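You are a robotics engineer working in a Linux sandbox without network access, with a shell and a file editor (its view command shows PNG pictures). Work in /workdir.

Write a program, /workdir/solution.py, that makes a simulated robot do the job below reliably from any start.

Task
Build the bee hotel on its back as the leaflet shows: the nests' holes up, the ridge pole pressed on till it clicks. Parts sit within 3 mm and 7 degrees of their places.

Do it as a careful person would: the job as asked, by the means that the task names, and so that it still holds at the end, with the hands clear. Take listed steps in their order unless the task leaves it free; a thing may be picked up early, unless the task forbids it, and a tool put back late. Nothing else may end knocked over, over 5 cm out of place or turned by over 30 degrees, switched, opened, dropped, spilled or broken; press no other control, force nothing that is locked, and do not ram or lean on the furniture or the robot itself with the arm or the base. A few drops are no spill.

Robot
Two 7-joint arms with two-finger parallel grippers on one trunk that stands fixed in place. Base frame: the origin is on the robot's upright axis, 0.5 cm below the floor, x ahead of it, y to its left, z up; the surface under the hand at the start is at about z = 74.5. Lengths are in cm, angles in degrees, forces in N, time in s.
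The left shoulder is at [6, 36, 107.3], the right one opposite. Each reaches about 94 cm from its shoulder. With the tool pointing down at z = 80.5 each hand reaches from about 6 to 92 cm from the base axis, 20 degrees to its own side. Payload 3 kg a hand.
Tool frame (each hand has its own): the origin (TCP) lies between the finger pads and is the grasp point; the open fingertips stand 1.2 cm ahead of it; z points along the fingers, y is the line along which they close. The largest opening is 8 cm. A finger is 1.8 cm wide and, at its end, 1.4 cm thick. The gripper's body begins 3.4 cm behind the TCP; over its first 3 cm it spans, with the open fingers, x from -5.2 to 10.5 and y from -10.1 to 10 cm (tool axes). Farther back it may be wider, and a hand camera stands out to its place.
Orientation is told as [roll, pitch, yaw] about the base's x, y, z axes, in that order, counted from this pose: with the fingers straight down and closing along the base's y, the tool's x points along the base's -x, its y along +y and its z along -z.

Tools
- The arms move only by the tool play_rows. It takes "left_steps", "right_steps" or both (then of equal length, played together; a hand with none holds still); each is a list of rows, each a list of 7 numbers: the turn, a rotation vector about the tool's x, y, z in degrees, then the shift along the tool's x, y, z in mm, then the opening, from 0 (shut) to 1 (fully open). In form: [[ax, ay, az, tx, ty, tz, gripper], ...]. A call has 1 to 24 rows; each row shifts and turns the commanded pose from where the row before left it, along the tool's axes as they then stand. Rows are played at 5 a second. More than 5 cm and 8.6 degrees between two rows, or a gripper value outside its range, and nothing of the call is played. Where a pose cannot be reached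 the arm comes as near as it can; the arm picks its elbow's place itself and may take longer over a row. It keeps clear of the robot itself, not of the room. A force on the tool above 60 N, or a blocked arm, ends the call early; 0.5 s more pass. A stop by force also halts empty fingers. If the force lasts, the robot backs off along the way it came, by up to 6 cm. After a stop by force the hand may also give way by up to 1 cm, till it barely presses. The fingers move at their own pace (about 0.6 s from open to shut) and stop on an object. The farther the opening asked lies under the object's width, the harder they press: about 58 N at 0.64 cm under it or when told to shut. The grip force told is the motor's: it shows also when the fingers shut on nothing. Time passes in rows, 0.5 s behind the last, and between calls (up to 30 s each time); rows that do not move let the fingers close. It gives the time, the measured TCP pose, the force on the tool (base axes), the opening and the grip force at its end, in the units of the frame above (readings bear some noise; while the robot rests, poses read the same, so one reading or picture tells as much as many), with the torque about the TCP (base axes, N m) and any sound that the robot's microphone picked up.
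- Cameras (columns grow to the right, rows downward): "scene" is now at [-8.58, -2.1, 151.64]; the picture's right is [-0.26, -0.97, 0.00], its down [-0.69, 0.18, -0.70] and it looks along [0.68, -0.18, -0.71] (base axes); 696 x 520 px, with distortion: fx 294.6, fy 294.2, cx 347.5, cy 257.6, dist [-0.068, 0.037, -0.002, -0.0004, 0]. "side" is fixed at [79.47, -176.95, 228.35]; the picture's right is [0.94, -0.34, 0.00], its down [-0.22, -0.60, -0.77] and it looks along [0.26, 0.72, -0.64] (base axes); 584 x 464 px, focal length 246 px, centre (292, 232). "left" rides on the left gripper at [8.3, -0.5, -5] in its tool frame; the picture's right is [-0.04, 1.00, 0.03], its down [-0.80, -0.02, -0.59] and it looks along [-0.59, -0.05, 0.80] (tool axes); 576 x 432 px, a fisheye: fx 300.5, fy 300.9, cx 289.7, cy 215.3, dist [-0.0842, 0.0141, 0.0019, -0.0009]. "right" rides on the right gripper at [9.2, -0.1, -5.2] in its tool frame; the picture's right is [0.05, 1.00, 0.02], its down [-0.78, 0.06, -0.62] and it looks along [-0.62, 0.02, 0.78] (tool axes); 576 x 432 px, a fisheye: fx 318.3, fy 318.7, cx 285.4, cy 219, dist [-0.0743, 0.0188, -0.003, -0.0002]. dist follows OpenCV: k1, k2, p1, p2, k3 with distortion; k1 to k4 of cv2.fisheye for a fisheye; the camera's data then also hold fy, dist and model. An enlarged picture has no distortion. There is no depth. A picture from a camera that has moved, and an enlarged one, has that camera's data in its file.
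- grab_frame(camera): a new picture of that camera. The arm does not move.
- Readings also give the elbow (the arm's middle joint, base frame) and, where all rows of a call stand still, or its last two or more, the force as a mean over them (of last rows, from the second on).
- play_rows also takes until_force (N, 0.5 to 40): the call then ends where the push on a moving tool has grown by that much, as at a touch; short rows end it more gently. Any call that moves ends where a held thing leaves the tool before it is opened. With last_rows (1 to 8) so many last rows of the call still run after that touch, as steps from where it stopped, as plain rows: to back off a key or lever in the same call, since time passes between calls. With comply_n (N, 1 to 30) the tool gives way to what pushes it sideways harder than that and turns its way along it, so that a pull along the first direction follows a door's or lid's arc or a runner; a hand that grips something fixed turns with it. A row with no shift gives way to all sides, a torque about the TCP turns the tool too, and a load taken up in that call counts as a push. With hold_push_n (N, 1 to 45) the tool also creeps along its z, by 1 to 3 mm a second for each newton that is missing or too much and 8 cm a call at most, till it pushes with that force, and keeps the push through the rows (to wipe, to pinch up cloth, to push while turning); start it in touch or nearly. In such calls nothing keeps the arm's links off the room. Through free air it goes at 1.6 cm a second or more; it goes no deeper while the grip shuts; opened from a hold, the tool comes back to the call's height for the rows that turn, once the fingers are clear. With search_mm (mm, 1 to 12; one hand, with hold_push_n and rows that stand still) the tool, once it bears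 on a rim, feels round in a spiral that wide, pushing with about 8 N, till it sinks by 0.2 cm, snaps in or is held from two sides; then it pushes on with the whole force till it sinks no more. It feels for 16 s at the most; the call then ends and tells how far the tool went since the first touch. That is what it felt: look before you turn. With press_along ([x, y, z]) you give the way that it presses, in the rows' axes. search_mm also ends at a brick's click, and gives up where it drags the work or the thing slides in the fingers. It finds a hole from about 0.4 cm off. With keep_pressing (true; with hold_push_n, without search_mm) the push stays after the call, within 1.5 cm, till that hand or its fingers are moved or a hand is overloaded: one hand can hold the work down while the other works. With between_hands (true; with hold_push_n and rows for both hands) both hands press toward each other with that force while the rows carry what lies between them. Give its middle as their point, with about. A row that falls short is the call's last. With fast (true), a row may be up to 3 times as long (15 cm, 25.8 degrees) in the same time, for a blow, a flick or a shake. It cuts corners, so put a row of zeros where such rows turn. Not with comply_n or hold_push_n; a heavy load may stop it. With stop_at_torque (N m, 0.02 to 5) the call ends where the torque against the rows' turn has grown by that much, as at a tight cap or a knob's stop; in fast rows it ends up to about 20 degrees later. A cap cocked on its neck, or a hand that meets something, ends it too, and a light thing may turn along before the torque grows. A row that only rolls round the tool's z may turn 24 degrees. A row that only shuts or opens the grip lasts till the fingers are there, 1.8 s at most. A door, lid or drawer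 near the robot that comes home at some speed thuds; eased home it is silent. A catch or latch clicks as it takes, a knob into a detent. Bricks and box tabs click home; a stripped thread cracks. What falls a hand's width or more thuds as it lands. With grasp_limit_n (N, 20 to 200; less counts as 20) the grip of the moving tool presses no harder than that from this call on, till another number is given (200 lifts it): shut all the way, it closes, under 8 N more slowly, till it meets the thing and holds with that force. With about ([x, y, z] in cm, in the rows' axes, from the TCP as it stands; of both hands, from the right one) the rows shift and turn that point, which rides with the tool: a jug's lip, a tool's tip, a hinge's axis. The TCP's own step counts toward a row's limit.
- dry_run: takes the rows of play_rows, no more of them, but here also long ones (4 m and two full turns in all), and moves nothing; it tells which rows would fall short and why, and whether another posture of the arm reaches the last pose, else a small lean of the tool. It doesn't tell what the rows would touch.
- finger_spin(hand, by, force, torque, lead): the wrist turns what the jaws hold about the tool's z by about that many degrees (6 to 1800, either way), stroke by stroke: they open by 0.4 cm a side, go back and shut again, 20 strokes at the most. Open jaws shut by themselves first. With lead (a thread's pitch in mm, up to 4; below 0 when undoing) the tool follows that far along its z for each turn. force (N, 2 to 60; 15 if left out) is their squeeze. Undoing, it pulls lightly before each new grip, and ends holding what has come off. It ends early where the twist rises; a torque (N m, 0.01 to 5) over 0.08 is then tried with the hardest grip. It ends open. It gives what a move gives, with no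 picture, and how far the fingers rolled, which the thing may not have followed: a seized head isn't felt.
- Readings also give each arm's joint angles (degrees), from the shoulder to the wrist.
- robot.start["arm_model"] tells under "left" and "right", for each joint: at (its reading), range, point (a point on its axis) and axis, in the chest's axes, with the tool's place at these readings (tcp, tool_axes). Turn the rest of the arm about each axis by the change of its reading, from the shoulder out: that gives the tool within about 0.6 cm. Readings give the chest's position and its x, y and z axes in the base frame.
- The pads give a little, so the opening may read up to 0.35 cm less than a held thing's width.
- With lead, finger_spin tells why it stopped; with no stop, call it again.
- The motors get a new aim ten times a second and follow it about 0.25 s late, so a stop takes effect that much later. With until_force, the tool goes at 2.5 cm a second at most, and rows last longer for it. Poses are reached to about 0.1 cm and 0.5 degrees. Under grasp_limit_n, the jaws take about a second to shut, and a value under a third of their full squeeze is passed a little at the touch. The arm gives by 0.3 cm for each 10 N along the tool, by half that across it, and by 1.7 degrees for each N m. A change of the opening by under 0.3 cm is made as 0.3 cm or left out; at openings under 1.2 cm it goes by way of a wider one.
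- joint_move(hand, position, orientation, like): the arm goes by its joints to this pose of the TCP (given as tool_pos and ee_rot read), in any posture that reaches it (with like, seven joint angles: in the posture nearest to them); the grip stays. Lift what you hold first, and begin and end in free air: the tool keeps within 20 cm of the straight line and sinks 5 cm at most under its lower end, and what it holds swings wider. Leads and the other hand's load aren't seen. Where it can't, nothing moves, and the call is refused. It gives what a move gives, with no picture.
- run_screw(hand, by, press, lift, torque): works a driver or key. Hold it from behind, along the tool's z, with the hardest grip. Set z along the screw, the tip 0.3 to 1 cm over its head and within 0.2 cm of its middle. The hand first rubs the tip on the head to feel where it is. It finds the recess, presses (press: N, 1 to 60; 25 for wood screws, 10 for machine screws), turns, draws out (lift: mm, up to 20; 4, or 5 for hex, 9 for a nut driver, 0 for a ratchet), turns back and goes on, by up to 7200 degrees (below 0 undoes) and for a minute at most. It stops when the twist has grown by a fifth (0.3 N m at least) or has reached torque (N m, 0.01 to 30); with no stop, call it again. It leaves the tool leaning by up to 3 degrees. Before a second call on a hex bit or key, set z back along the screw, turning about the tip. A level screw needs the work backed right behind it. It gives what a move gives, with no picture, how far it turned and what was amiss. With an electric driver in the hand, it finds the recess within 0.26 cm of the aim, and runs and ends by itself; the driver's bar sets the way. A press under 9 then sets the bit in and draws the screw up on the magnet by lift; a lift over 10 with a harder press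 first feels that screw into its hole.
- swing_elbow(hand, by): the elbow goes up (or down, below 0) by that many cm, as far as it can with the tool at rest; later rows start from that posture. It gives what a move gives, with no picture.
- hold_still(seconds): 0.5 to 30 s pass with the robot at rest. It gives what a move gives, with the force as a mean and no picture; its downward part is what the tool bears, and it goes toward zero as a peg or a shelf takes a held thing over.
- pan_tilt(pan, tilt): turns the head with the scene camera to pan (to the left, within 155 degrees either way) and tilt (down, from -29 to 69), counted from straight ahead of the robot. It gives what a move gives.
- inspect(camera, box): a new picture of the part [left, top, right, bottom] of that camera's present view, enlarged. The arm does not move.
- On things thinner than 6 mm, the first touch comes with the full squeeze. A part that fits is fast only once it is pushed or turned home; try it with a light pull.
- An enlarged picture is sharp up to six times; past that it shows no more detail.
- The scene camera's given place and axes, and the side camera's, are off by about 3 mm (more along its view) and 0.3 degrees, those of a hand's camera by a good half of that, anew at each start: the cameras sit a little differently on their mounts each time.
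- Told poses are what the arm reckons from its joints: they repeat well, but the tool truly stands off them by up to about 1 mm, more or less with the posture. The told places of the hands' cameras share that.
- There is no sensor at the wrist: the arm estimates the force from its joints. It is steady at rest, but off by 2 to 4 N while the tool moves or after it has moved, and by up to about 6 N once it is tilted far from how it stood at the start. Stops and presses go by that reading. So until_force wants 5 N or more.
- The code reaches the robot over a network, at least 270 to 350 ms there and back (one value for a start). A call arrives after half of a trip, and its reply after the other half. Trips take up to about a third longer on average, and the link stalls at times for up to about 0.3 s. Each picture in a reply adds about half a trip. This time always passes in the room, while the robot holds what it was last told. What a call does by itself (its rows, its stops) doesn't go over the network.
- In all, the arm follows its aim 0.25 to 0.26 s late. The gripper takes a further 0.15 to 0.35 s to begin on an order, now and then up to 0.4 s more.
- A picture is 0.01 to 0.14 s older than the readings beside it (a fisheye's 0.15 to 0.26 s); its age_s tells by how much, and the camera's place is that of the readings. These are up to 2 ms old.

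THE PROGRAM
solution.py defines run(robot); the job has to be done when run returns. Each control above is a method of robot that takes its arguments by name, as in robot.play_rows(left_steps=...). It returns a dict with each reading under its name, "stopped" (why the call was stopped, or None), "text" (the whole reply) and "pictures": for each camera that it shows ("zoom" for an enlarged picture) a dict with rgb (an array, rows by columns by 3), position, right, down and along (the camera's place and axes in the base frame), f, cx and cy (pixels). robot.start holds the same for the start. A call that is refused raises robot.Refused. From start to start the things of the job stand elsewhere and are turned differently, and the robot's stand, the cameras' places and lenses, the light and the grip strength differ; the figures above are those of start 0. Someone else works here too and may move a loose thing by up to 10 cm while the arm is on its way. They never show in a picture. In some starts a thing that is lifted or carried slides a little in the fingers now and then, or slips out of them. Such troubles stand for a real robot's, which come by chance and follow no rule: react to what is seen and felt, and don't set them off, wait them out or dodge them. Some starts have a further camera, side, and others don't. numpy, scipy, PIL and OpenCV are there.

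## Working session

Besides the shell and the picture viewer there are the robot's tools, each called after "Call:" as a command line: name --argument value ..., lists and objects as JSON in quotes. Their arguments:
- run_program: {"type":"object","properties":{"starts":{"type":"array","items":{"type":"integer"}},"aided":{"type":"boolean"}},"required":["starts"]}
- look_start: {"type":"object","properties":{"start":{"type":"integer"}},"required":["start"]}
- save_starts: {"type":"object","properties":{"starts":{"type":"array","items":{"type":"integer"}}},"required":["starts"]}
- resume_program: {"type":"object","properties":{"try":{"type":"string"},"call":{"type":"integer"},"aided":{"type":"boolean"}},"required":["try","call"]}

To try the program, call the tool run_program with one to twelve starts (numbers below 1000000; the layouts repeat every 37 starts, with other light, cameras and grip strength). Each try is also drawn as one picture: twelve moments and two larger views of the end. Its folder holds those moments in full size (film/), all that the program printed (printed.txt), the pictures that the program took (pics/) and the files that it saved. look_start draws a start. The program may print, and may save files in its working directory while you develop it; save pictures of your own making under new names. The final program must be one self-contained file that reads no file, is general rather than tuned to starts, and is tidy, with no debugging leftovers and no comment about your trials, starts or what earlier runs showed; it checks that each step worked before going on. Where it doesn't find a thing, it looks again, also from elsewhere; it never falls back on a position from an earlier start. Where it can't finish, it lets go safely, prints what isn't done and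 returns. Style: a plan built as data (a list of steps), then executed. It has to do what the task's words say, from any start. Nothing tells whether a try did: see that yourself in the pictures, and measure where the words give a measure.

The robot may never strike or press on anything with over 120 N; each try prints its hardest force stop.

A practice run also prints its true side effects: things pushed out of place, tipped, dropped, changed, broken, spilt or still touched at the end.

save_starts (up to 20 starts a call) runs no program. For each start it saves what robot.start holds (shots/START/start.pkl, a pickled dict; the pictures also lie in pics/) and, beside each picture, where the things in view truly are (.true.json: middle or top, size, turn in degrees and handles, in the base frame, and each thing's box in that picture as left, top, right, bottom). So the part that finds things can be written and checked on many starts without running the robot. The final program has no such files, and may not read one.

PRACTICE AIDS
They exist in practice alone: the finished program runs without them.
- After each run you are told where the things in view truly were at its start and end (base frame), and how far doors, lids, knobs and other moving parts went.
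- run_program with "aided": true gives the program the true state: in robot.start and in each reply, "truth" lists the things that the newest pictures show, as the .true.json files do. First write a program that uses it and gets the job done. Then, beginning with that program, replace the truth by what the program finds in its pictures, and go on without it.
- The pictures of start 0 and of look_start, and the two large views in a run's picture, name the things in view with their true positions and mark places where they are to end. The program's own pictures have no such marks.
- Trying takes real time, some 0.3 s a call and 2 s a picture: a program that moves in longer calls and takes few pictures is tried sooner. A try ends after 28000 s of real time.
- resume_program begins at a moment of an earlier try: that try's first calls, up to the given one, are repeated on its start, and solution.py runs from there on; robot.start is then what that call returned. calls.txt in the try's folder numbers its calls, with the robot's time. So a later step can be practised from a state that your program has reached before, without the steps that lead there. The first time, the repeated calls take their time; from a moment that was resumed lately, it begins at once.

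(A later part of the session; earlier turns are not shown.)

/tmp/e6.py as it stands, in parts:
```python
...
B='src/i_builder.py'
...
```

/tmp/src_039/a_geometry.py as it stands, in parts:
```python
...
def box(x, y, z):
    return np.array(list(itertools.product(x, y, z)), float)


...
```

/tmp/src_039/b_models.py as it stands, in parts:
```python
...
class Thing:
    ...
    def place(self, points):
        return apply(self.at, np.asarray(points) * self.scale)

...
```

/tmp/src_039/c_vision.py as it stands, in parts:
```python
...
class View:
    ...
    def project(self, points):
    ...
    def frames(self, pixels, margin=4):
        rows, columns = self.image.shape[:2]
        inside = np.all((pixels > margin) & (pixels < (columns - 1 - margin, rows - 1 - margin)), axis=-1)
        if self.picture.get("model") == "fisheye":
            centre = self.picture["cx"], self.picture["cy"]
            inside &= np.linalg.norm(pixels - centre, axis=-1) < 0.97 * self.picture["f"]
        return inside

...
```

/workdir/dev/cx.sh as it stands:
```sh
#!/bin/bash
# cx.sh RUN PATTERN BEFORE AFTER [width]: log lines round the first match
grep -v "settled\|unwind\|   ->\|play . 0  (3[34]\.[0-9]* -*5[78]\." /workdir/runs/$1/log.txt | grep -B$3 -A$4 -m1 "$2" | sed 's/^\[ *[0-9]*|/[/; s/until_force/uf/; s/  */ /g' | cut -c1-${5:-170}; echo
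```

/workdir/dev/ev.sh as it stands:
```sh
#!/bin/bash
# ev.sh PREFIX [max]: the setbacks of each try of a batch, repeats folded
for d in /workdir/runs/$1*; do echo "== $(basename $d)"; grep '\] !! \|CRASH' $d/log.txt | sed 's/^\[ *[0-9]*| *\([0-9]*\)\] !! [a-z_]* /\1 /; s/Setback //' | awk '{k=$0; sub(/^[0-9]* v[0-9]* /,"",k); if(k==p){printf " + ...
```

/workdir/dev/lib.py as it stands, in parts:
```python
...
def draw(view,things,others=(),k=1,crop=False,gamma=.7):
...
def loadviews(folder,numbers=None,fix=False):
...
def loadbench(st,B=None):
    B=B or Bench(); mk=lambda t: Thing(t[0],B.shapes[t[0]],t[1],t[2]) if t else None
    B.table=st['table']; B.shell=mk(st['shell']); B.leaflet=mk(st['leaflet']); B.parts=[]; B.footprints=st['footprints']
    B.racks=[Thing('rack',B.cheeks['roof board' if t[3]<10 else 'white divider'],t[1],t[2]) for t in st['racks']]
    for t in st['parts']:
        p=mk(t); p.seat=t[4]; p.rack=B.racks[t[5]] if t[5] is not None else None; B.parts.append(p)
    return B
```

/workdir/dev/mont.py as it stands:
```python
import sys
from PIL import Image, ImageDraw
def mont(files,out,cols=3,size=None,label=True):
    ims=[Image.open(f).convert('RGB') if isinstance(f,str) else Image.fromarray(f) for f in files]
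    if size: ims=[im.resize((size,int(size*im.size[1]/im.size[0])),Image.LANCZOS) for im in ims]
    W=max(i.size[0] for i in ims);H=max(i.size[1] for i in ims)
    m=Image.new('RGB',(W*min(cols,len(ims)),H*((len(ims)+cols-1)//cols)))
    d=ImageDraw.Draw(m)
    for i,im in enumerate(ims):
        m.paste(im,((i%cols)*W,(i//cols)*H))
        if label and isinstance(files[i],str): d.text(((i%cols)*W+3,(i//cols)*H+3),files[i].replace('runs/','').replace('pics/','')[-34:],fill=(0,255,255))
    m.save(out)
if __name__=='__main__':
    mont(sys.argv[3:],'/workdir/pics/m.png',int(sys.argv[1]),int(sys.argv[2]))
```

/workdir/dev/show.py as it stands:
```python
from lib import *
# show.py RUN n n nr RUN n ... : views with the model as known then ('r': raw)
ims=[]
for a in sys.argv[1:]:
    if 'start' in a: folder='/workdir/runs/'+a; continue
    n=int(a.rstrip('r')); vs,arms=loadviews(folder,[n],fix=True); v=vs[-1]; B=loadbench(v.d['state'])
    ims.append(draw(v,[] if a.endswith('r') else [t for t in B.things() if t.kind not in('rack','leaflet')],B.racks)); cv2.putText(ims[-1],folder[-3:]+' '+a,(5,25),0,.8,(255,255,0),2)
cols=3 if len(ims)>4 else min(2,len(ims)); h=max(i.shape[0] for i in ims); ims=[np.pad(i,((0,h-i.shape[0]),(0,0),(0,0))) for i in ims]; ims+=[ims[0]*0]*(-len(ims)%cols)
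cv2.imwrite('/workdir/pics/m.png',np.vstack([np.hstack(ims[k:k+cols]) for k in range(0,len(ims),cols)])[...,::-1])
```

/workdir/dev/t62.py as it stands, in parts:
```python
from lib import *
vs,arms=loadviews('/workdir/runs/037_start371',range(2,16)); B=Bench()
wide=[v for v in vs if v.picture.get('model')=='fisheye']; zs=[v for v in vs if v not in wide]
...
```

Call:
run_program --starts '[372,375,378,381,384,387,390,393,396,399,402,405]'

```text
start 372: the program ran to its end; ended at 1473 s after 622 calls; force stops 0; side effects: none; picture: runs/039_start372/film.png
truly, at the start (base frame, cm): bee hotel shell middle [69.4, -1.3, 76.2], turned 173.0 degrees; slotted divider middle [60.1, 20.7, 76.3], turned -92.0 degrees; slotted divider middle [64.1, 20.5, 76.3], turned -92.0 degrees; slotted divider middle [56.2, 20.9, 76.3], turned 88.0 degrees; slotted divider middle [68.1, 20.4, 76.3], turned 88.0 degrees; drilled log middle [78.6, -36.6, 76.5], turned 82.0 degrees; cane bundle middle [89.0, -19.6, 76.5], turned -178.0 degrees; drilled log middle [57.1, -26.4, 76.5], turned -152.0 degrees; cane bundle middle [58.9, -49.9, 76.5], turned 71.0 degrees; slotted nest block middle [52.4, -35.2, 76.5], turned 13.0 degrees; cane bundle middle [73.1, -16.1, 76.5], turned -175.0 degrees; drilled log middle [70.0, -23.7, 76.5], turned 162.0 degrees; cane bundle middle [50.1, -26.0, 76.5], turned 84.0 degrees; drilled log middle [51.3, -4.6, 76.5], turned 22.0 degrees; gable block middle [87.1, 30.8, 75.6], turned -64.0 degrees; roof board middle [59.0, 40.5, 77.9], turned 89.0 degrees
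truly, at the end (base frame, cm): bee hotel shell middle [61.6, -1.0, 76.2], turned 174.0 degrees; slotted divider middle [62.2, 4.8, 76.9], turned -6.0 degrees; slotted divider middle [61.7, 0.1, 76.9], turned -6.0 degrees; slotted divider middle [64.4, 2.2, 76.9], turned 84.0 degrees; slotted divider middle [59.6, 2.8, 76.9], turned 83.0 degrees; drilled log middle [56.6, -1.8, 77.9], turned -10.0 degrees; cane bundle middle [66.7, 1.9, 77.9], turned -55.0 degrees; drilled log middle [57.7, 7.7, 77.9], turned -5.0 degrees; cane bundle middle [62.5, 7.2, 77.9], turned 8.0 degrees; slotted nest block middle [62.0, 2.4, 77.9], turned -6.0 degrees; cane bundle middle [57.3, 2.9, 77.9], turned -7.0 degrees; drilled log middle [66.1, -2.7, 77.9], turned 53.0 degrees; cane bundle middle [61.6, -2.2, 77.9], turned -19.0 degrees; drilled log middle [67.2, 6.7, 77.9], turned -95.0 degrees; gable block middle [60.8, -7.6, 76.9], turned 173.0 degrees; roof board middle [66.6, -8.4, 78.5], turned 24.0 degrees
The bee hotel is built.

start 375: the program ran to its end; ended at 1235 s after 524 calls; force stops 0; side effects: none; picture: runs/039_start375/film.png
truly, at the start (base frame, cm): bee hotel shell middle [67.9, 3.4, 76.9], turned -101.0 degrees; slotted divider middle [67.4, 22.7, 77.0], turned 93.0 degrees; slotted divider middle [59.6, 22.2, 77.0], turned 93.0 degrees; slotted divider middle [63.5, 22.5, 77.0], turned 93.0 degrees; slotted divider middle [55.6, 22.0, 77.0], turned 93.0 degrees; drilled log middle [60.8, -14.7, 77.2], turned 93.0 degrees; cane bundle middle [75.7, -13.3, 77.2], turned 9.0 degrees; drilled log middle [48.3, -16.6, 77.2], turned -70.0 degrees; cane bundle middle [85.7, -27.4, 77.2], turned 95.0 degrees; slotted nest block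 middle [59.0, -23.0, 77.2], turned 64.0 degrees; cane bundle middle [59.9, -39.8, 77.2], turned -70.0 degrees; drilled log middle [55.7, -33.0, 77.2], turned 94.0 degrees; cane bundle middle [58.4, -47.6, 77.2], turned -95.0 degrees; drilled log middle [88.5, -37.9, 77.2], turned 45.0 degrees; gable block middle [76.1, 40.2, 76.2], turned -8.0 degrees; roof board middle [52.7, 37.7, 78.5], turned 88.0 degrees
truly, at the end (base frame, cm): bee hotel shell middle [55.5, 3.3, 76.9], turned -100.0 degrees; slotted divider middle [49.8, 4.4, 77.5], turned 80.0 degrees; slotted divider middle [54.4, 3.5, 77.5], turned 80.0 degrees; slotted divider middle [52.5, 6.3, 77.5], turned 170.0 degrees; slotted divider middle [51.7, 1.6, 77.5], turned 169.0 degrees; drilled log middle [48.4, 9.3, 78.5], turned 50.0 degrees; cane bundle middle [51.3, -0.7, 78.5], turned -86.0 degrees; drilled log middle [46.7, 0.3, 78.5], turned 172.0 degrees; cane bundle middle [52.9, 8.6, 78.5], turned 38.0 degrees; slotted nest block middle [52.1, 3.9, 78.5], turned -100.0 degrees; cane bundle middle [56.6, 3.2, 78.5], turned 170.0 degrees; drilled log middle [55.9, -1.5, 78.5], turned 108.0 degrees; cane bundle middle [47.5, 4.8, 78.5], turned 171.0 degrees; drilled log middle [57.6, 7.6, 78.5], turned -69.0 degrees; gable block middle [61.9, 2.2, 77.5], turned -100.0 degrees; roof board middle [61.1, -3.5, 79.1], turned 49.0 degrees
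The bee hotel is built.

start 378: the program ran to its end; ended at 1336 s after 577 calls; force stops 0; side effects: none; picture: runs/039_start378/film.png
truly, at the start (base frame, cm): bee hotel shell middle [70.2, -3.4, 77.2], turned -101.0 degrees; slotted divider middle [72.2, 14.2, 77.2], turned 80.0 degrees; slotted divider middle [64.8, 15.5, 77.2], turned 80.0 degrees; slotted divider middle [68.5, 14.9, 77.2], turned 80.0 degrees; slotted divider middle [61.2, 16.2, 77.2], turned 80.0 degrees; drilled log middle [52.6, -7.0, 77.4], turned 78.0 degrees; cane bundle middle [67.3, -29.5, 77.4], turned -138.0 degrees; drilled log middle [72.7, -48.6, 77.4], turned -161.0 degrees; cane bundle middle [83.5, -25.7, 77.4], turned -134.0 degrees; slotted nest block middle [78.8, -48.1, 77.4], turned 89.0 degrees; cane bundle middle [60.4, -48.0, 77.4], turned -10.0 degrees; drilled log middle [57.6, -18.3, 77.4], turned -137.0 degrees; cane bundle middle [71.7, -36.3, 77.4], turned 179.0 degrees; drilled log middle [67.7, -16.3, 77.4], turned -48.0 degrees; gable block middle [87.2, 17.9, 76.5], turned 105.0 degrees; roof board middle [61.3, 37.3, 78.7], turned 66.0 degrees
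truly, at the end (base frame, cm): bee hotel shell middle [59.8, -3.3, 77.2], turned -102.0 degrees; slotted divider middle [54.4, -2.2, 77.8], turned 78.0 degrees; slotted divider middle [58.8, -3.1, 77.8], turned 78.0 degrees; slotted divider middle [57.1, -0.4, 77.8], turned 168.0 degrees; slotted divider middle [56.2, -4.8, 77.8], turned -12.0 degrees; drilled log middle [60.1, -8.0, 78.7], turned -13.0 degrees; cane bundle middle [55.7, -7.0, 78.7], turned 156.0 degrees; drilled log middle [62.0, 0.8, 78.7], turned 110.0 degrees; cane bundle middle [60.9, -3.4, 78.7], turned 156.0 degrees; slotted nest block middle [56.6, -2.5, 78.7], turned 78.0 degrees; cane bundle middle [52.3, -1.6, 78.7], turned -160.0 degrees; drilled log middle [53.2, 2.8, 78.7], turned 169.0 degrees; cane bundle middle [57.6, 1.7, 78.7], turned 108.0 degrees; drilled log middle [51.4, -6.1, 78.7], turned -136.0 degrees; gable block middle [65.9, -4.7, 77.8], turned -102.0 degrees; roof board middle [67.2, 0.7, 79.3], turned 108.0 degrees
The bee hotel is built.

start 381: the program ran to its end; ended at 1239 s after 558 calls; force stops 0; side effects: none; picture: runs/039_start381/film.png
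truly, at the start (base frame, cm): bee hotel shell middle [74.9, -15.2, 76.3], turned -75.0 degrees; slotted divider middle [67.1, 12.0, 76.4], turned 78.0 degrees; slotted divider middle [78.6, 9.5, 76.4], turned 78.0 degrees; slotted divider middle [74.8, 10.3, 76.4], turned 78.0 degrees; slotted divider middle [70.9, 11.1, 76.4], turned 78.0 degrees; drilled log middle [63.3, -36.0, 76.6], turned 95.0 degrees; cane bundle middle [82.3, -42.4, 76.6], turned -21.0 degrees; drilled log middle [87.5, -31.3, 76.6], turned 163.0 degrees; cane bundle middle [74.2, -33.8, 76.6], turned 90.0 degrees; slotted nest block middle [69.5, -51.0, 76.6], turned -82.0 degrees; cane bundle middle [57.6, -13.8, 76.6], turned 87.0 degrees; drilled log middle [56.3, -28.7, 76.6], turned 123.0 degrees; cane bundle middle [56.0, -50.9, 76.6], turned -21.0 degrees; drilled log middle [92.2, -49.4, 76.6], turned -31.0 degrees; gable block middle [89.8, 10.6, 75.6], turned -122.0 degrees; roof board middle [67.4, 30.1, 77.9], turned 69.0 degrees
truly, at the end (base frame, cm): bee hotel shell middle [62.7, -8.5, 76.3], turned -16.0 degrees; slotted divider middle [62.4, -9.6, 76.9], turned -16.0 degrees; slotted divider middle [61.2, -14.1, 76.9], turned 164.0 degrees; slotted divider middle [59.5, -11.2, 76.9], turned 74.0 degrees; slotted divider middle [64.1, -12.5, 76.9], turned -106.0 degrees; drilled log middle [65.1, -17.6, 77.9], turned 102.0 degrees; cane bundle middle [57.3, -10.7, 77.9], turned -70.0 degrees; drilled log middle [67.6, -8.5, 77.9], turned 43.0 degrees; cane bundle middle [63.0, -7.4, 77.9], turned 40.0 degrees; slotted nest block middle [61.9, -11.9, 77.9], turned 164.0 degrees; cane bundle middle [66.4, -13.2, 77.9], turned 40.0 degrees; drilled log middle [55.9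, -15.1, 77.9], turned 107.0 degrees; cane bundle middle [60.4, -16.3, 77.9], turned -70.0 degrees; drilled log middle [58.6, -6.2, 77.9], turned -68.0 degrees; gable block middle [64.5, -2.2, 77.0], turned -16.0 degrees; roof board middle [59.0, -0.5, 78.5], turned 14.0 degrees
The bee hotel is built.

start 384: the program ran to its end; ended at 1458 s after 657 calls; force stops 0; side effects: none; picture: runs/039_start384/film.png
truly, at the start (base frame, cm): bee hotel shell middle [68.6, 1.5, 77.5], turned -158.0 degrees; slotted divider middle [49.4, 16.4, 77.6], turned 112.0 degrees; slotted divider middle [53.0, 17.9, 77.6], turned 112.0 degrees; slotted divider middle [56.6, 19.4, 77.6], turned 112.0 degrees; slotted divider middle [60.2, 20.8, 77.6], turned 112.0 degrees; drilled log middle [59.9, -31.3, 77.8], turned 39.0 degrees; cane bundle middle [46.7, 4.5, 77.8], turned 119.0 degrees; drilled log middle [63.5, -24.2, 77.8], turned 160.0 degrees; cane bundle middle [92.9, -35.9, 77.8], turned -72.0 degrees; slotted nest block middle [86.0, -19.4, 77.8], turned -43.0 degrees; cane bundle middle [74.3, -46.3, 77.8], turned -108.0 degrees; drilled log middle [65.8, -39.5, 77.8], turned -71.0 degrees; cane bundle middle [51.2, -4.1, 77.8], turned 158.0 degrees; drilled log middle [76.2, -18.2, 77.8], turned -33.0 degrees; gable block middle [68.7, 36.5, 76.8], turned -55.0 degrees; roof board middle [49.0, 35.1, 79.1], turned 48.0 degrees
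truly, at the end (base frame, cm): bee hotel shell middle [62.4, -2.2, 77.5], turned 157.0 degrees; slotted divider middle [64.7, 3.1, 78.1], turned 157.0 degrees; slotted divider middle [62.8, -1.2, 78.1], turned 157.0 degrees; slotted divider middle [61.6, 1.8, 78.1], turned 67.0 degrees; slotted divider middle [65.9, 0.0, 78.1], turned 67.0 degrees; drilled log middle [57.6, -1.5, 79.1], turned -51.0 degrees; cane bundle middle [59.4, 2.7, 79.1], turned -80.0 degrees; drilled log middle [61.3, 6.9, 79.1], turned -85.0 degrees; cane bundle middle [62.0, -3.2, 79.1], turned -11.0 degrees; slotted nest block middle [63.8, 0.9, 79.1], turned -24.0 degrees; cane bundle middle [68.1, -1.0, 79.1], turned 37.0 degrees; drilled log middle [66.3, -5.3, 79.1], turned 34.0 degrees; cane bundle middle [65.6, 5.1, 79.1], turned 111.0 degrees; drilled log middle [69.9, 3.2, 79.1], turned -146.0 degrees; gable block middle [59.9, -8.2, 78.1], turned 157.0 degrees; roof board middle [65.0, -10.6, 79.7], turned 7.0 degrees
The bee hotel is built.

start 387: the program ran to its end; ended at 1273 s after 546 calls; force stops 0; side effects: none; picture: runs/039_start387/film.png
truly, at the start (base frame, cm): bee hotel shell middle [71.7, 6.8, 76.0], turned -90.0 degrees; slotted divider middle [47.0, 27.5, 76.1], turned -96.0 degrees; slotted divider middle [50.8, 27.2, 76.1], turned 85.0 degrees; slotted divider middle [54.6, 26.8, 76.1], turned 85.0 degrees; slotted divider middle [58.5, 26.5, 76.1], turned 85.0 degrees; drilled log middle [67.2, -20.7, 76.2], turned 37.0 degrees; cane bundle middle [77.1, -15.8, 76.2], turned 141.0 degrees; drilled log middle [76.7, -24.6, 76.2], turned -27.0 degrees; cane bundle middle [51.6, -9.2, 76.2], turned -66.0 degrees; slotted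 nest block middle [50.4, 12.3, 76.2], turned 45.0 degrees; cane bundle middle [73.7, -38.0, 76.2], turned -91.0 degrees; drilled log middle [69.5, -25.7, 76.2], turned 126.0 degrees; cane bundle middle [54.1, -27.0, 76.2], turned 50.0 degrees; drilled log middle [50.8, 2.8, 76.2], turned 12.0 degrees; gable block middle [68.5, 53.4, 75.3], turned 169.0 degrees; roof board middle [47.4, 41.6, 77.5], turned 95.0 degrees
truly, at the end (base frame, cm): bee hotel shell middle [65.0, 6.4, 76.0], turned -59.0 degrees; slotted divider middle [60.1, 3.5, 76.6], turned -59.0 degrees; slotted divider middle [64.0, 5.8, 76.6], turned 121.0 degrees; slotted divider middle [60.9, 6.6, 76.6], turned 31.0 degrees; slotted divider middle [63.3, 2.7, 76.6], turned 31.0 degrees; drilled log middle [60.6, -1.5, 77.6], turned -28.0 degrees; cane bundle middle [66.0, 6.9, 77.6], turned 63.0 degrees; drilled log middle [63.7, 11.1, 77.6], turned -88.0 degrees; cane bundle middle [64.5, 0.7, 77.6], turned -135.0 degrees; slotted nest block middle [62.1, 4.7, 77.6], turned -59.0 degrees; cane bundle middle [58.2, 2.4, 77.6], turned 179.0 degrees; drilled log middle [68.4, 3.0, 77.6], turned 151.0 degrees; cane bundle middle [59.9, 8.6, 77.6], turned 17.0 degrees; drilled log middle [55.8, 6.2, 77.6], turned -1.0 degrees; gable block middle [70.4, 9.7, 76.6], turned -59.0 degrees; roof board middle [67.7, 14.5, 78.1], turned 151.0 degrees
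The bee hotel is built.

start 390: the program ran to its end; ended at 1069 s after 470 calls; force stops 0; side effects: none; picture: runs/039_start390/film.png
truly, at the start (base frame, cm): bee hotel shell middle [74.2, -4.4, 77.2], turned -119.0 degrees; slotted divider middle [61.1, 20.7, 77.3], turned 88.0 degrees; slotted divider middle [68.5, 20.4, 77.3], turned -92.0 degrees; slotted divider middle [64.8, 20.5, 77.3], turned -92.0 degrees; slotted divider middle [72.2, 20.2, 77.3], turned 88.0 degrees; drilled log middle [60.9, -33.8, 77.5], turned 4.0 degrees; cane bundle middle [51.7, -13.3, 77.5], turned -62.0 degrees; drilled log middle [56.8, -45.0, 77.5], turned -158.0 degrees; cane bundle middle [54.2, 1.9, 77.5], turned 98.0 degrees; slotted nest block middle [64.6, -52.6, 77.5], turned -121.0 degrees; cane bundle middle [50.1, -34.0, 77.5], turned 46.0 degrees; drilled log middle [72.9, -37.4, 77.5], turned -112.0 degrees; cane bundle middle [85.7, -25.1, 77.5], turned 158.0 degrees; drilled log middle [74.9, -31.5, 77.5], turned 160.0 degrees; gable block middle [78.3, 37.1, 76.6], turned -148.0 degrees; roof board middle [53.8, 37.6, 78.8], turned 105.0 degrees
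truly, at the end (base frame, cm): bee hotel shell middle [65.9, -2.1, 77.2], turned -14.0 degrees; slotted divider middle [64.6, -7.4, 77.9], turned 166.0 degrees; slotted divider middle [65.7, -3.1, 77.9], turned -14.0 degrees; slotted divider middle [67.3, -5.7, 77.9], turned -104.0 degrees; slotted divider middle [63.0, -4.7, 77.9], turned 77.0 degrees; drilled log middle [68.5, -10.5, 78.8], turned 15.0 degrees; cane bundle middle [66.2, -1.1, 78.8], turned -136.0 degrees; drilled log middle [61.9, 0.1, 78.8], turned -135.0 degrees; cane bundle middle [69.4, -6.2, 78.8], turned 46.0 degrees; slotted nest block middle [65.2, -5.2, 78.8], turned 166.0 degrees; cane bundle middle [64.1, -9.5, 78.8], turned -14.0 degrees; drilled log middle [70.4, -1.9, 78.8], turned -132.0 degrees; cane bundle middle [60.8, -4.1, 78.8], turned 151.0 degrees; drilled log middle [59.9, -8.5, 78.8], turned 105.0 degrees; gable block middle [67.4, 4.0, 77.9], turned -14.0 degrees; roof board middle [72.7, 2.8, 79.3], turned 136.0 degrees
The bee hotel is built.

start 393: the program ran to its end; ended at 1335 s after 590 calls; force stops 0; side effects: none; picture: runs/039_start393/film.png
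truly, at the start (base frame, cm): bee hotel shell middle [74.8, -7.8, 77.3], turned -86.0 degrees; slotted divider middle [63.7, 15.6, 77.4], turned 56.0 degrees; slotted divider middle [66.9, 13.5, 77.4], turned 56.0 degrees; slotted divider middle [70.0, 11.4, 77.4], turned 56.0 degrees; slotted divider middle [73.2, 9.3, 77.4], turned -124.0 degrees; drilled log middle [73.1, -40.1, 77.6], turned 127.0 degrees; cane bundle middle [73.2, -56.1, 77.6], turned -73.0 degrees; drilled log middle [53.6, -8.6, 77.6], turned 94.0 degrees; cane bundle middle [71.7, -48.0, 77.6], turned -102.0 degrees; slotted nest block middle [50.8, -32.5, 77.6], turned 172.0 degrees; cane bundle middle [84.7, -31.8, 77.6], turned 130.0 degrees; drilled log middle [65.2, -29.9, 77.6], turned 40.0 degrees; cane bundle middle [61.3, -41.4, 77.6], turned -158.0 degrees; drilled log middle [49.9, -47.1, 77.6], turned -67.0 degrees; gable block middle [92.5, 13.3, 76.7], turned -116.0 degrees; roof board middle [61.1, 33.2, 78.9], turned 71.0 degrees
truly, at the end (base frame, cm): bee hotel shell middle [58.9, -11.7, 77.3], turned -26.0 degrees; slotted divider middle [56.5, -16.6, 78.0], turned 154.0 degrees; slotted divider middle [58.5, -12.6, 78.0], turned 154.0 degrees; slotted divider middle [55.4, -13.6, 78.0], turned 64.0 degrees; slotted divider middle [59.5, -15.6, 78.0], turned -116.0 degrees; drilled log middle [63.4, -12.5, 79.0], turned 96.0 degrees; cane bundle middle [55.5, -18.7, 79.0], turned -131.0 degrees; drilled log middle [59.6, -20.8, 79.0], turned 35.0 degrees; cane bundle middle [53.4, -12.6, 79.0], turned -147.0 degrees; slotted nest block middle [57.5, -14.6, 79.0], turned -26.0 degrees; cane bundle middle [59.4, -10.7, 79.0], turned 33.0 degrees; drilled log middle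 [51.4, -16.5, 79.0], turned -23.0 degrees; cane bundle middle [61.5, -16.5, 79.0], turned 152.0 degrees; drilled log middle [55.5, -8.4, 79.0], turned -57.0 degrees; gable block middle [61.8, -6.0, 78.0], turned -26.0 degrees; roof board middle [56.9, -3.4, 79.5], turned -176.0 degrees
The bee hotel is built.

start 396: the simulator could not run this start; take another

start 399: the program ran to its end; ended at 1259 s after 531 calls; force stops 0; side effects: none; picture: runs/039_start399/film.png
truly, at the start (base frame, cm): bee hotel shell middle [73.3, 16.2, 76.8], turned -66.0 degrees; slotted divider middle [53.6, 34.7, 76.9], turned 97.0 degrees; slotted divider middle [57.6, 35.2, 76.9], turned 97.0 degrees; slotted divider middle [61.6, 35.7, 76.9], turned 97.0 degrees; slotted divider middle [65.5, 36.2, 76.9], turned 97.0 degrees; drilled log middle [69.3, 0.6, 77.1], turned -115.0 degrees; cane bundle middle [53.4, 16.6, 77.1], turned -67.0 degrees; drilled log middle [54.8, -0.5, 77.1], turned 21.0 degrees; cane bundle middle [57.1, 9.1, 77.1], turned 154.0 degrees; slotted nest block middle [90.3, -8.2, 77.1], turned 99.0 degrees; cane bundle middle [74.9, -22.9, 77.1], turned -90.0 degrees; drilled log middle [63.2, -4.2, 77.1], turned 129.0 degrees; cane bundle middle [65.0, -12.5, 77.1], turned 107.0 degrees; drilled log middle [86.6, -3.2, 77.1], turned -17.0 degrees; gable block middle [74.6, 40.3, 76.1], turned 162.0 degrees; roof board middle [45.4, 55.7, 78.4], turned 97.0 degrees
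truly, at the end (base frame, cm): bee hotel shell middle [73.3, 16.2, 76.8], turned -66.0 degrees; slotted divider middle [67.9, 13.7, 77.5], turned 115.0 degrees; slotted divider middle [72.3, 15.7, 77.5], turned 114.0 degrees; slotted divider middle [69.1, 16.9, 77.5], turned -156.0 degrees; slotted divider middle [71.1, 12.6, 77.5], turned -155.0 degrees; drilled log middle [63.9, 17.2, 78.5], turned -123.0 degrees; cane bundle middle [74.3, 16.7, 78.5], turned 172.0 degrees; drilled log middle [72.5, 21.2, 78.5], turned -66.0 degrees; cane bundle middle [72.1, 10.4, 78.5], turned 70.0 degrees; slotted nest block middle [70.0, 14.7, 78.5], turned 115.0 degrees; cane bundle middle [65.8, 12.8, 78.5], turned 174.0 degrees; drilled log middle [76.5, 12.4, 78.5], turned 116.0 degrees; cane bundle middle [68.1, 19.1, 78.5], turned 15.0 degrees; drilled log middle [67.7, 8.4, 78.5], turned -64.0 degrees; gable block middle [79.4, 18.9, 77.5], turned -66.0 degrees; roof board middle [77.2, 24.3, 79.0], turned 145.0 degrees
The bee hotel is built.

start 402: the program ran to its end; ended at 1368 s after 616 calls; force stops 0; side effects: none; picture: runs/039_start402/film.png
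truly, at the start (base frame, cm): bee hotel shell middle [61.9, -7.1, 76.3], turned -104.0 degrees; slotted divider middle [60.2, 35.0, 76.4], turned 160.0 degrees; slotted divider middle [61.5, 38.6, 76.4], turned -20.0 degrees; slotted divider middle [62.8, 42.1, 76.4], turned 160.0 degrees; slotted divider middle [59.0, 31.4, 76.4], turned -20.0 degrees; drilled log middle [74.3, -32.8, 76.6], turned -47.0 degrees; cane bundle middle [67.0, -24.5, 76.6], turned 30.0 degrees; drilled log middle [78.3, -24.3, 76.6], turned -156.0 degrees; cane bundle middle [82.4, -2.0, 76.6], turned 27.0 degrees; slotted nest block middle [56.3, -27.3, 76.6], turned 92.0 degrees; cane bundle middle [47.3, -39.1, 76.6], turned 164.0 degrees; drilled log middle [55.6, -35.5, 76.6], turned 41.0 degrees; cane bundle middle [50.5, -48.9, 76.6], turned 98.0 degrees; drilled log middle [62.3, -31.8, 76.6], turned 102.0 degrees; gable block middle [78.6, 30.7, 75.7], turned -57.0 degrees; roof board middle [62.3, 16.7, 77.9], turned 147.0 degrees
truly, at the end (base frame, cm): bee hotel shell middle [58.3, -5.1, 76.3], turned -105.0 degrees; slotted divider middle [57.2, -4.9, 77.0], turned 75.0 degrees; slotted divider middle [52.8, -3.7, 77.0], turned -105.0 degrees; slotted divider middle [55.6, -2.1, 77.0], turned 165.0 degrees; slotted divider middle [54.4, -6.5, 77.0], turned -15.0 degrees; drilled log middle [60.5, -1.1, 77.9], turned -133.0 degrees; cane bundle middle [53.8, -8.6, 77.9], turned -49.0 degrees; drilled log middle [49.6, -7.5, 77.9], turned 102.0 degrees; cane bundle middle [59.3, -5.4, 77.9], turned 176.0 degrees; slotted nest block middle [55.0, -4.3, 77.9], turned -105.0 degrees; cane bundle middle [56.2, 0.0, 77.9], turned 106.0 degrees; drilled log middle [58.3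, -9.9, 77.9], turned 43.0 degrees; cane bundle middle [50.7, -3.1, 77.9], turned -15.0 degrees; drilled log middle [51.9, 1.2, 77.9], turned 107.0 degrees; gable block middle [64.4, -6.8, 77.0], turned -105.0 degrees; roof board middle [63.1, -12.1, 78.4], turned 44.0 degrees
The bee hotel is built.

start 405: the program ran to its end; ended at 1126 s after 529 calls; force stops 0; side effects: none; picture: runs/039_start405/film.png
truly, at the start (base frame, cm): bee hotel shell middle [70.6, -26.7, 76.9], turned -17.0 degrees; slotted divider middle [63.2, -3.3, 77.0], turned -105.0 degrees; slotted divider middle [67.0, -4.4, 77.0], turned 75.0 degrees; slotted divider middle [55.6, -1.2, 77.0], turned -105.0 degrees; slotted divider middle [59.4, -2.3, 77.0], turned 75.0 degrees; drilled log middle [51.3, -42.8, 77.2], turned 137.0 degrees; cane bundle middle [71.9, -67.8, 77.2], turned -151.0 degrees; drilled log middle [46.8, -52.0, 77.2], turned -179.0 degrees; cane bundle middle [56.5, -61.8, 77.2], turned -175.0 degrees; slotted nest block middle [47.1, -61.4, 77.2], turned 70.0 degrees; cane bundle middle [66.8, -43.7, 77.2], turned 86.0 degrees; drilled log middle [50.6, -20.1, 77.2], turned 167.0 degrees; cane bundle middle [41.1, -53.5, 77.2], turned -77.0 degrees; drilled log middle [64.6, -57.7, 77.2], turned 132.0 degrees; gable block middle [87.9, 7.8, 76.2], turned 3.0 degrees; roof board middle [61.2, 17.5, 78.6], turned 107.0 degrees
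truly, at the end (base frame, cm): bee hotel shell middle [75.0, -24.5, 76.9], turned -2.0 degrees; slotted divider middle [74.8, -30.3, 77.6], turned 178.0 degrees; slotted divider middle [75.0, -25.5, 77.6], turned -2.0 degrees; slotted divider middle [72.5, -27.8, 77.6], turned -92.0 degrees; slotted divider middle [77.3, -28.0, 77.6], turned 88.0 degrees; drilled log middle [54.1, -16.1, 76.0], turned 112.0 degrees; cane bundle middle [74.8, -32.7, 78.6], turned 177.0 degrees; drilled log middle [46.8, -52.0, 77.2], turned -179.0 degrees; cane bundle middle [75.0, -23.3, 78.6], turned 179.0 degrees; slotted nest block middle [75.0, -27.8, 78.6], turned -2.0 degrees; cane bundle middle [79.6, -28.1, 78.6], turned 59.0 degrees; drilled log middle [70.0, -32.6, 78.6], turned 132.0 degrees; cane bundle middle [70.0, -27.6, 78.6], turned -125.0 degrees; drilled log middle [64.6, -57.7, 77.2], turned 132.0 degrees; gable block middle [87.9, 7.8, 76.2], turned 3.0 degrees; roof board middle [61.2, 17.5, 78.6], turned 107.0 degrees
Stopped, as the shell is nowhere to be seen. Not built in: drilled log, drilled log, drilled log, drilled log, gable block, roof board, roof board, ridge pole.
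```

```bash
cd /workdir; dev/ev.sh 039 8 | grep -v '^$' | cut -c1-140; dev/cx.sh 039_start405 '!!' 22 14 160
```

```text
== 039_start372
758 v88 Lost the drilled log slipped out of the fingers
829 v100 Lost the drilled log is not where it should be
== 039_start375
619 v75 Lost the fingers missed the cane bundle
== 039_start378
1066 v118 the roof board did not find its way in
== 039_start381
789 v96 Lost the fingers missed the drilled log
1030 v122 the roof board stuck on its way down
== 039_start384
436 v64 Lost the nest block slipped out of the fingers
602 v83 Lost the cane bundle slipped out of the fingers +v95
950 v122 Lost the drilled log slipped out of the fingers
== 039_start387
1056 v120 Lost the ridge pole is not where it should be
== 039_start390
== 039_start393
292 v40 Lost the white divider slipped out of the fingers
594 v81 Lost the nest block is not where it should be
== 039_start396
149 v24 Lost the cane bundle slipped out of the fingers
589 v79 Lost the nest block is not where it should be
1101 v134 Lost the roof board slipped out of the fingers
== 039_start399
662 v81 Lost the drilled log slipped out of the fingers
== 039_start402
844 v102 Lost the gable block slipped out of the fingers
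992 v121 the roof board stuck on its way down +v125 +v129
1211 v148 Lost the ridge pole slipped out of the fingers
== 039_start405
526 v73 Lost the drilled log slipped out of the fingers
787 v113 the drilled log did not find its way in
800 v114 Lost the hotel is not where it should be
864 v129 Lost the shell is nowhere to be seen +v144 +v159 +v174 +v189
[ 476] refit cane bundle v69 [ 0.04 0.18 -0.07] [-0. -0. -1.2] [0.96 1. 1. ] 188
[ 480] play r 11 {'uf': 8.0} (71.85 -67.73 79.73|yaw 104.0 tilt 0.4) F [-0.5 -0.1 -0.3] open 5.22 
[ 482] play r 0 (71.84 -67.73 79.72|yaw 104.0 tilt 0.4) F [-0.3 -0.2 -0.3] open 3.81 
[ 484] hop [ 71.86 -67.75 79.64] ('seat', 'right', 'cost 0.5 short 0.35', 'pitch 0', '(-0.00 -4.80 1.40|yaw 0.0 tilt 0.0)')
[ 490] refit hotel v70 [0.01 0.07 0.02] [-0. 0. -0.] [0.7 0.96 0.82] 458
[ 490] refit cane bundle v70 [0.05 0.02 0.16] [-0.1 -0.1 2.3] [0.94 1. 0.97] 193
[ 494] play r 8 {'uf': 8.0} (68.32 -34.63 86.18|yaw 59.6 tilt 0.4) F [-1. -0.5 0.4] open 3.81 
[ 494] refit hotel v71 [-0.02 0.03 0.01] [-0. 0. 0.] [0.74 0.97 0.84] 374
[ 494] refit cane bundle v71 [-0.04 0.02 0.01] [0. 0. 0.8] [0.97 1. 0.97] 194
[ 500] play r 8 {'uf': 6} (68.33 -34.57 85.02|yaw 60.6 tilt 0.1) F [-0.4 -0.7 1.4] open 3.81 
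[ 504] play r 12 {'uf': 12} (68.36 -34.57 81.66|yaw 60.6 tilt 0.1) F [-1.5 -2.1 0.8] open 3.81 
[ 504] let go at (0.05 -4.72 1.69|yaw -0.2 tilt 0.2) F [-1.5 -2.1 0.8]
[ 505] play r 0 (68.35 -34.56 81.66|yaw 60.6 tilt 0.1) F [-1.4 -2.1 1. ] open 4.51 
[ 508] refit hotel v72 [ 0.03 -0.02 -0.02] [-0. 0. -0.] [0.72 0.93 0.93] 429
[ 508] refit cane bundle v72 [ 0.04 0.02 -0.01] [-0.1 0. -0.2] [0.96 1. 0.69] 182
[ 508] proud -0.01
[ 508] STEP [9] drilled log
[ 508] hop [ 50.58 -20.18 77.2 ] ('seat', 'right', 'cost 0.5 short 0.35', 'pitch -0', '(-4.80 -4.80 1.40|yaw 0.0 tilt 0.0)')
[ 515] refit drilled log v73 [-0.05 0.12 -0.04] [ 0. -0. -0.2] [0.8 1. 1. ] 148
[ 519] play r 12 {'uf': 8.0} (50.59 -20.04 79.69|yaw 94.9 tilt 0.1) F [-1.1 -0.4 0.9] open 5.31 
[ 521] play r 0 (50.59 -20.04 79.70|yaw 95.2 tilt 0.1) F [-0.7 -0.1 0.3] open 3.87 
[ 523] hop [ 50.53 -20.03 79.57] ('seat', 'right', 'cost 0.5 short 0.35', 'pitch 0', '(-4.80 -4.80 1.40|yaw 0.0 tilt 0.0)')
[ 526] !! build v73 Lost the drilled log slipped out of the fingers
[ 526] !!! RECOVER Lost the drilled log slipped out of the fingers
[ 532] play r 0 (63.18 -33.30 89.64|yaw 31.9 tilt 0.0) F [-2.2 0.3 0.2] open 3.33 
[ 694] survey done; missing {'drilled log': 1}
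[ 694] STEP [9] drilled log
[ 694] hop [ 51.26 -42.92 77.2 ] ('seat', 'right', 'cost 0.5 short 0.35', 'pitch -0', '(-4.80 -4.80 1.40|yaw 0.0 tilt 0.0)')
[ 720] refit drilled log v104 [ 0. 0.1 -0.04] [-0. -0. 0.6] [0.81 1. 1. ] 148
[ 725] play r 12 {'uf': 8.0} (51.31 -42.83 79.73|yaw 65.2 tilt 0.1) F [ 0. -0.1 0.9] open 5.31 
[ 727] play r 0 (51.31 -42.83 79.73|yaw 65.1 tilt 0.2) F [ 0.2 -0.1 0.9] open 3.84 
[ 729] hop [ 51.26 -42.86 79.61] ('seat', 'right', 'cost 0.5 short 0.35', 'pitch 0', '(-4.80 -4.80 1.40|yaw 0.0 tilt 0.0)')
[ 734] refit hotel v105 [ 0.1 0.1 -0.01] [-0. 0. 0.1] [0.64 0.99 0.83] 316
[ 734] refit drilled log v105 [-0.16 0.01 -0. ] [ 0.7 6.6 -0.4] [0.75 1. 0.98] 148
[ 734] hop [ 63.55 -33.5 87.18] ('seat', 'right', 'cost 0.9 short 0.35', 'pitch 0', '(-4.80 -4.80 1.40|yaw 0.0 tilt 0.0)')
[ 737] refit hotel v106 [-0.03 0.03 -0.02] [-0. -0. 0.1] [0.61 0.98 0.9 ] 361
[ 744] witness ('(59.36 -9.46 101.37|yaw -79.9 tilt 40.1)', array([ 24.5, 20.7, 15. , 109. , 48.1, 28.8, -81.3]))
```

```bash
cd /workdir; dev/cx.sh 039_start405 'did not find its way' 18 6 160; cd dev; python show.py 039_start405 76 78 106 113 114 117; python -c "
import cv2; i=cv2.imread('/workdir/pics/m.png'); cv2.imwrite('/workdir/pics/m.png',cv2.resize(i,None,fx=.85,fy=.85,interpolation=cv2.INTER_AREA))"
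```

```text
[ 737] refit hotel v106 [-0.03 0.03 -0.02] [-0. -0. 0.1] [0.61 0.98 0.9 ] 361
[ 744] witness ('(59.36 -9.46 101.37|yaw -79.9 tilt 40.1)', array([ 24.5, 20.7, 15. , 109. , 48.1, 28.8, -81.3]))
[ 744] refit hotel v107 [-0.16 0.35 -0.02] [0. 0. 0.4] [0.69 0.97 1. ] 556
[ 744] refit drilled log v106 [ 0.05 0.07 -0.09] [ 0.2 12.6 -2.8] [0.65 1. 0.98] 112 [0.8 0.98 0.72] 96
[ 744] hop [ 63.19 -33.37 86.99] ('seat', 'right', 'cost 2.3 short 0.35', 'pitch -6', '(-4.80 -4.80 1.40|yaw 0.0 tilt 0.0)')
[ 748] refit hotel v108 [ 0.05 0.01 -0.03] [-0. 0. -0.1] [0.59 0.98 0.94] 374
[ 748] refit hotel v109 [-0.2 0.35 -0.02] [ 0. -0. 0.5] [0.68 0.97 1. ] 553
[ 748] refit drilled log v108 [-0.08 -0.01 0.07] [-0.2 11.4 -0.4] [0.5 1. 0.96] 52 [0.86 1. 0.74] 91
[ 748] hop [ 63.31 -33.46 87.02] ('seat', 'right', 'cost 2.6 short 1.75', 'pitch -19', '(-4.80 -4.80 1.40|yaw 0.0 tilt 0.0)')
[ 752] refit hotel v110 [0.61 0.37 0.06] [-0. 0. 0.3] [0.58 0.98 0.96] 359
[ 752] refit hotel v111 [-0.11 0.38 -0.11] [0. 0. 0.6] [0.69 0.98 1. ] 552
[ 752] refit drilled log v110 [ 0.07 0.06 -0.1 ] [-0.1 3.3 0.3] [0.42 1. 0.96] 52 [0.77 0.99 0.74] 75
[ 758] play r 9 {'uf': 8.0} (64.45 -32.94 85.86|yaw 24.1 tilt 34.0) F [-2.6 -0.7 1.2] open 3.84 
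[ 758] refit hotel v112 [1.3 0.16 0.41] [ 0. -0. 8.8] [0.43 0.91 0.97] 228
[ 758] refit hotel v113 [ 1.72 1.58 -0.42] [0. 0. 0.8] [0.66 0.95 0.97] 546
[ 758] refit drilled log v112 [-0.18 -0.05 0.11] [-0.6 2.3 -1.8] [0.8 1. 0.96] 51 [0.1 1. 0.71] 106
[ 770] play r 8 {'uf': 6} (66.05 -33.76 85.54|yaw 30.4 tilt 36.4) F [ 0. -1.1 1.2] open 3.84 TOUCH 
[ 787] play r 5 {'hold_push_n': 9, 'search_mm': 3} (66.23 -33.48 85.48|yaw 29.8 tilt 36.4) F [-1.5 -1.3 6.7] open 3.84 {'the right tool went since the first tou
[ 787] !! build v113 Setback the drilled log did not find its way in
[ 787] !!! RECOVER Setback the drilled log did not find its way in
[ 788] play l 0 (59.34 -9.46 101.38|yaw -79.9 tilt 40.1) F [0.5 3.7 1.1] open 8.0 
[ 789] play r 0 (66.23 -33.49 85.48|yaw 29.8 tilt 36.4) F [-1.7 -1.2 6.6] open 3.84 
[ 792] STEP [9] drilled log
[ 792] hop [ 66.5 -33.28 88.16] ('seat', 'right', 'cost 3.9 short 0.35', 'pitch -36', '(-4.80 -4.80 1.40|yaw 15.0 tilt 0.0)')
[ 800] !! refit v114 Lost the hotel is not where it should be
```

View /workdir/pics/m.png

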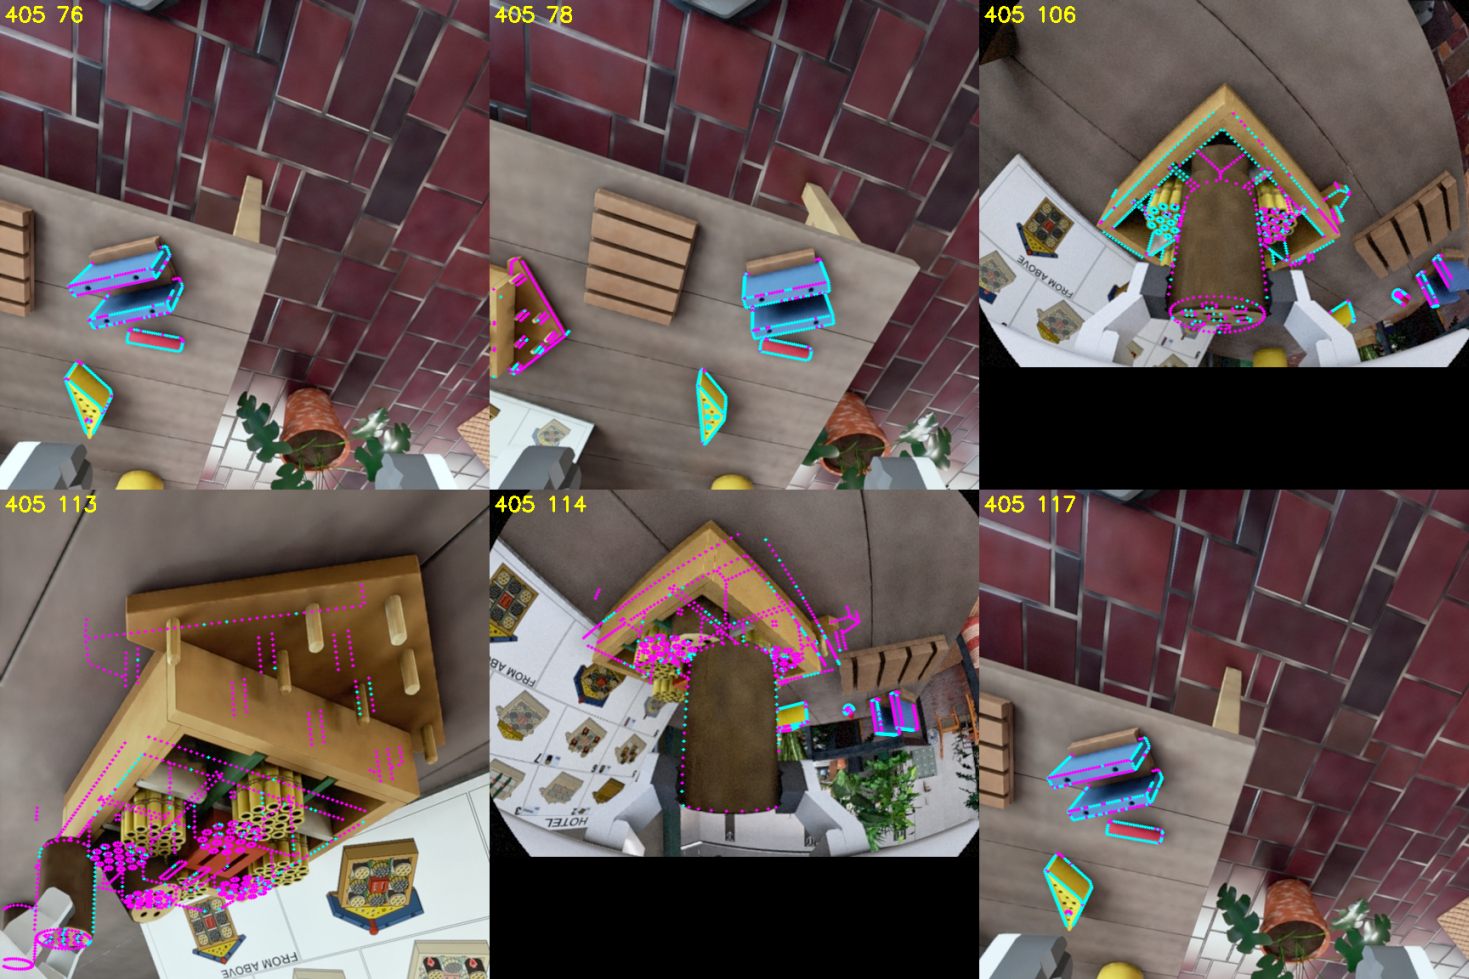

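```bash
cd /workdir/dev; cat > t63.py <<'E'
from lib import *
vs,arms=loadviews('/workdir/runs/'+sys.argv[1],range(int(sys.argv[2]),int(sys.argv[3])),fix=True); B=loadbench(vs[0].d['state']); ims=[]
for v in vs:
    if v.frames(v.project(B.shell.place((0,0,5)))):
        px=v.project(B.shell.place(box((-9,9),(-9,9),(3,9)))); c=(px.min(0)+px.max(0))/2; r=int(np.ptp(px,axis=0).max())
        im=cv2.resize(cv2.getRectSubPix(draw(v,[]),(r,r),tuple(map(float,c))),(360,360),interpolation=cv2.INTER_CUBIC); cv2.putText(im,str(v.number),(5,25),0,.8,(255,255,0),2); ims.append(im)
ims=ims[:8]; ims+=[ims[0]*0]*(-len(ims)%4)
cv2.imwrite('/workdir/pics/m.png',np.vstack([np.hstack(ims[k:k+4]) for k in range(0,len(ims),4)])[...,::-1])
E
python t63.py 039_start405 74 104
```

```text
(no output)
```

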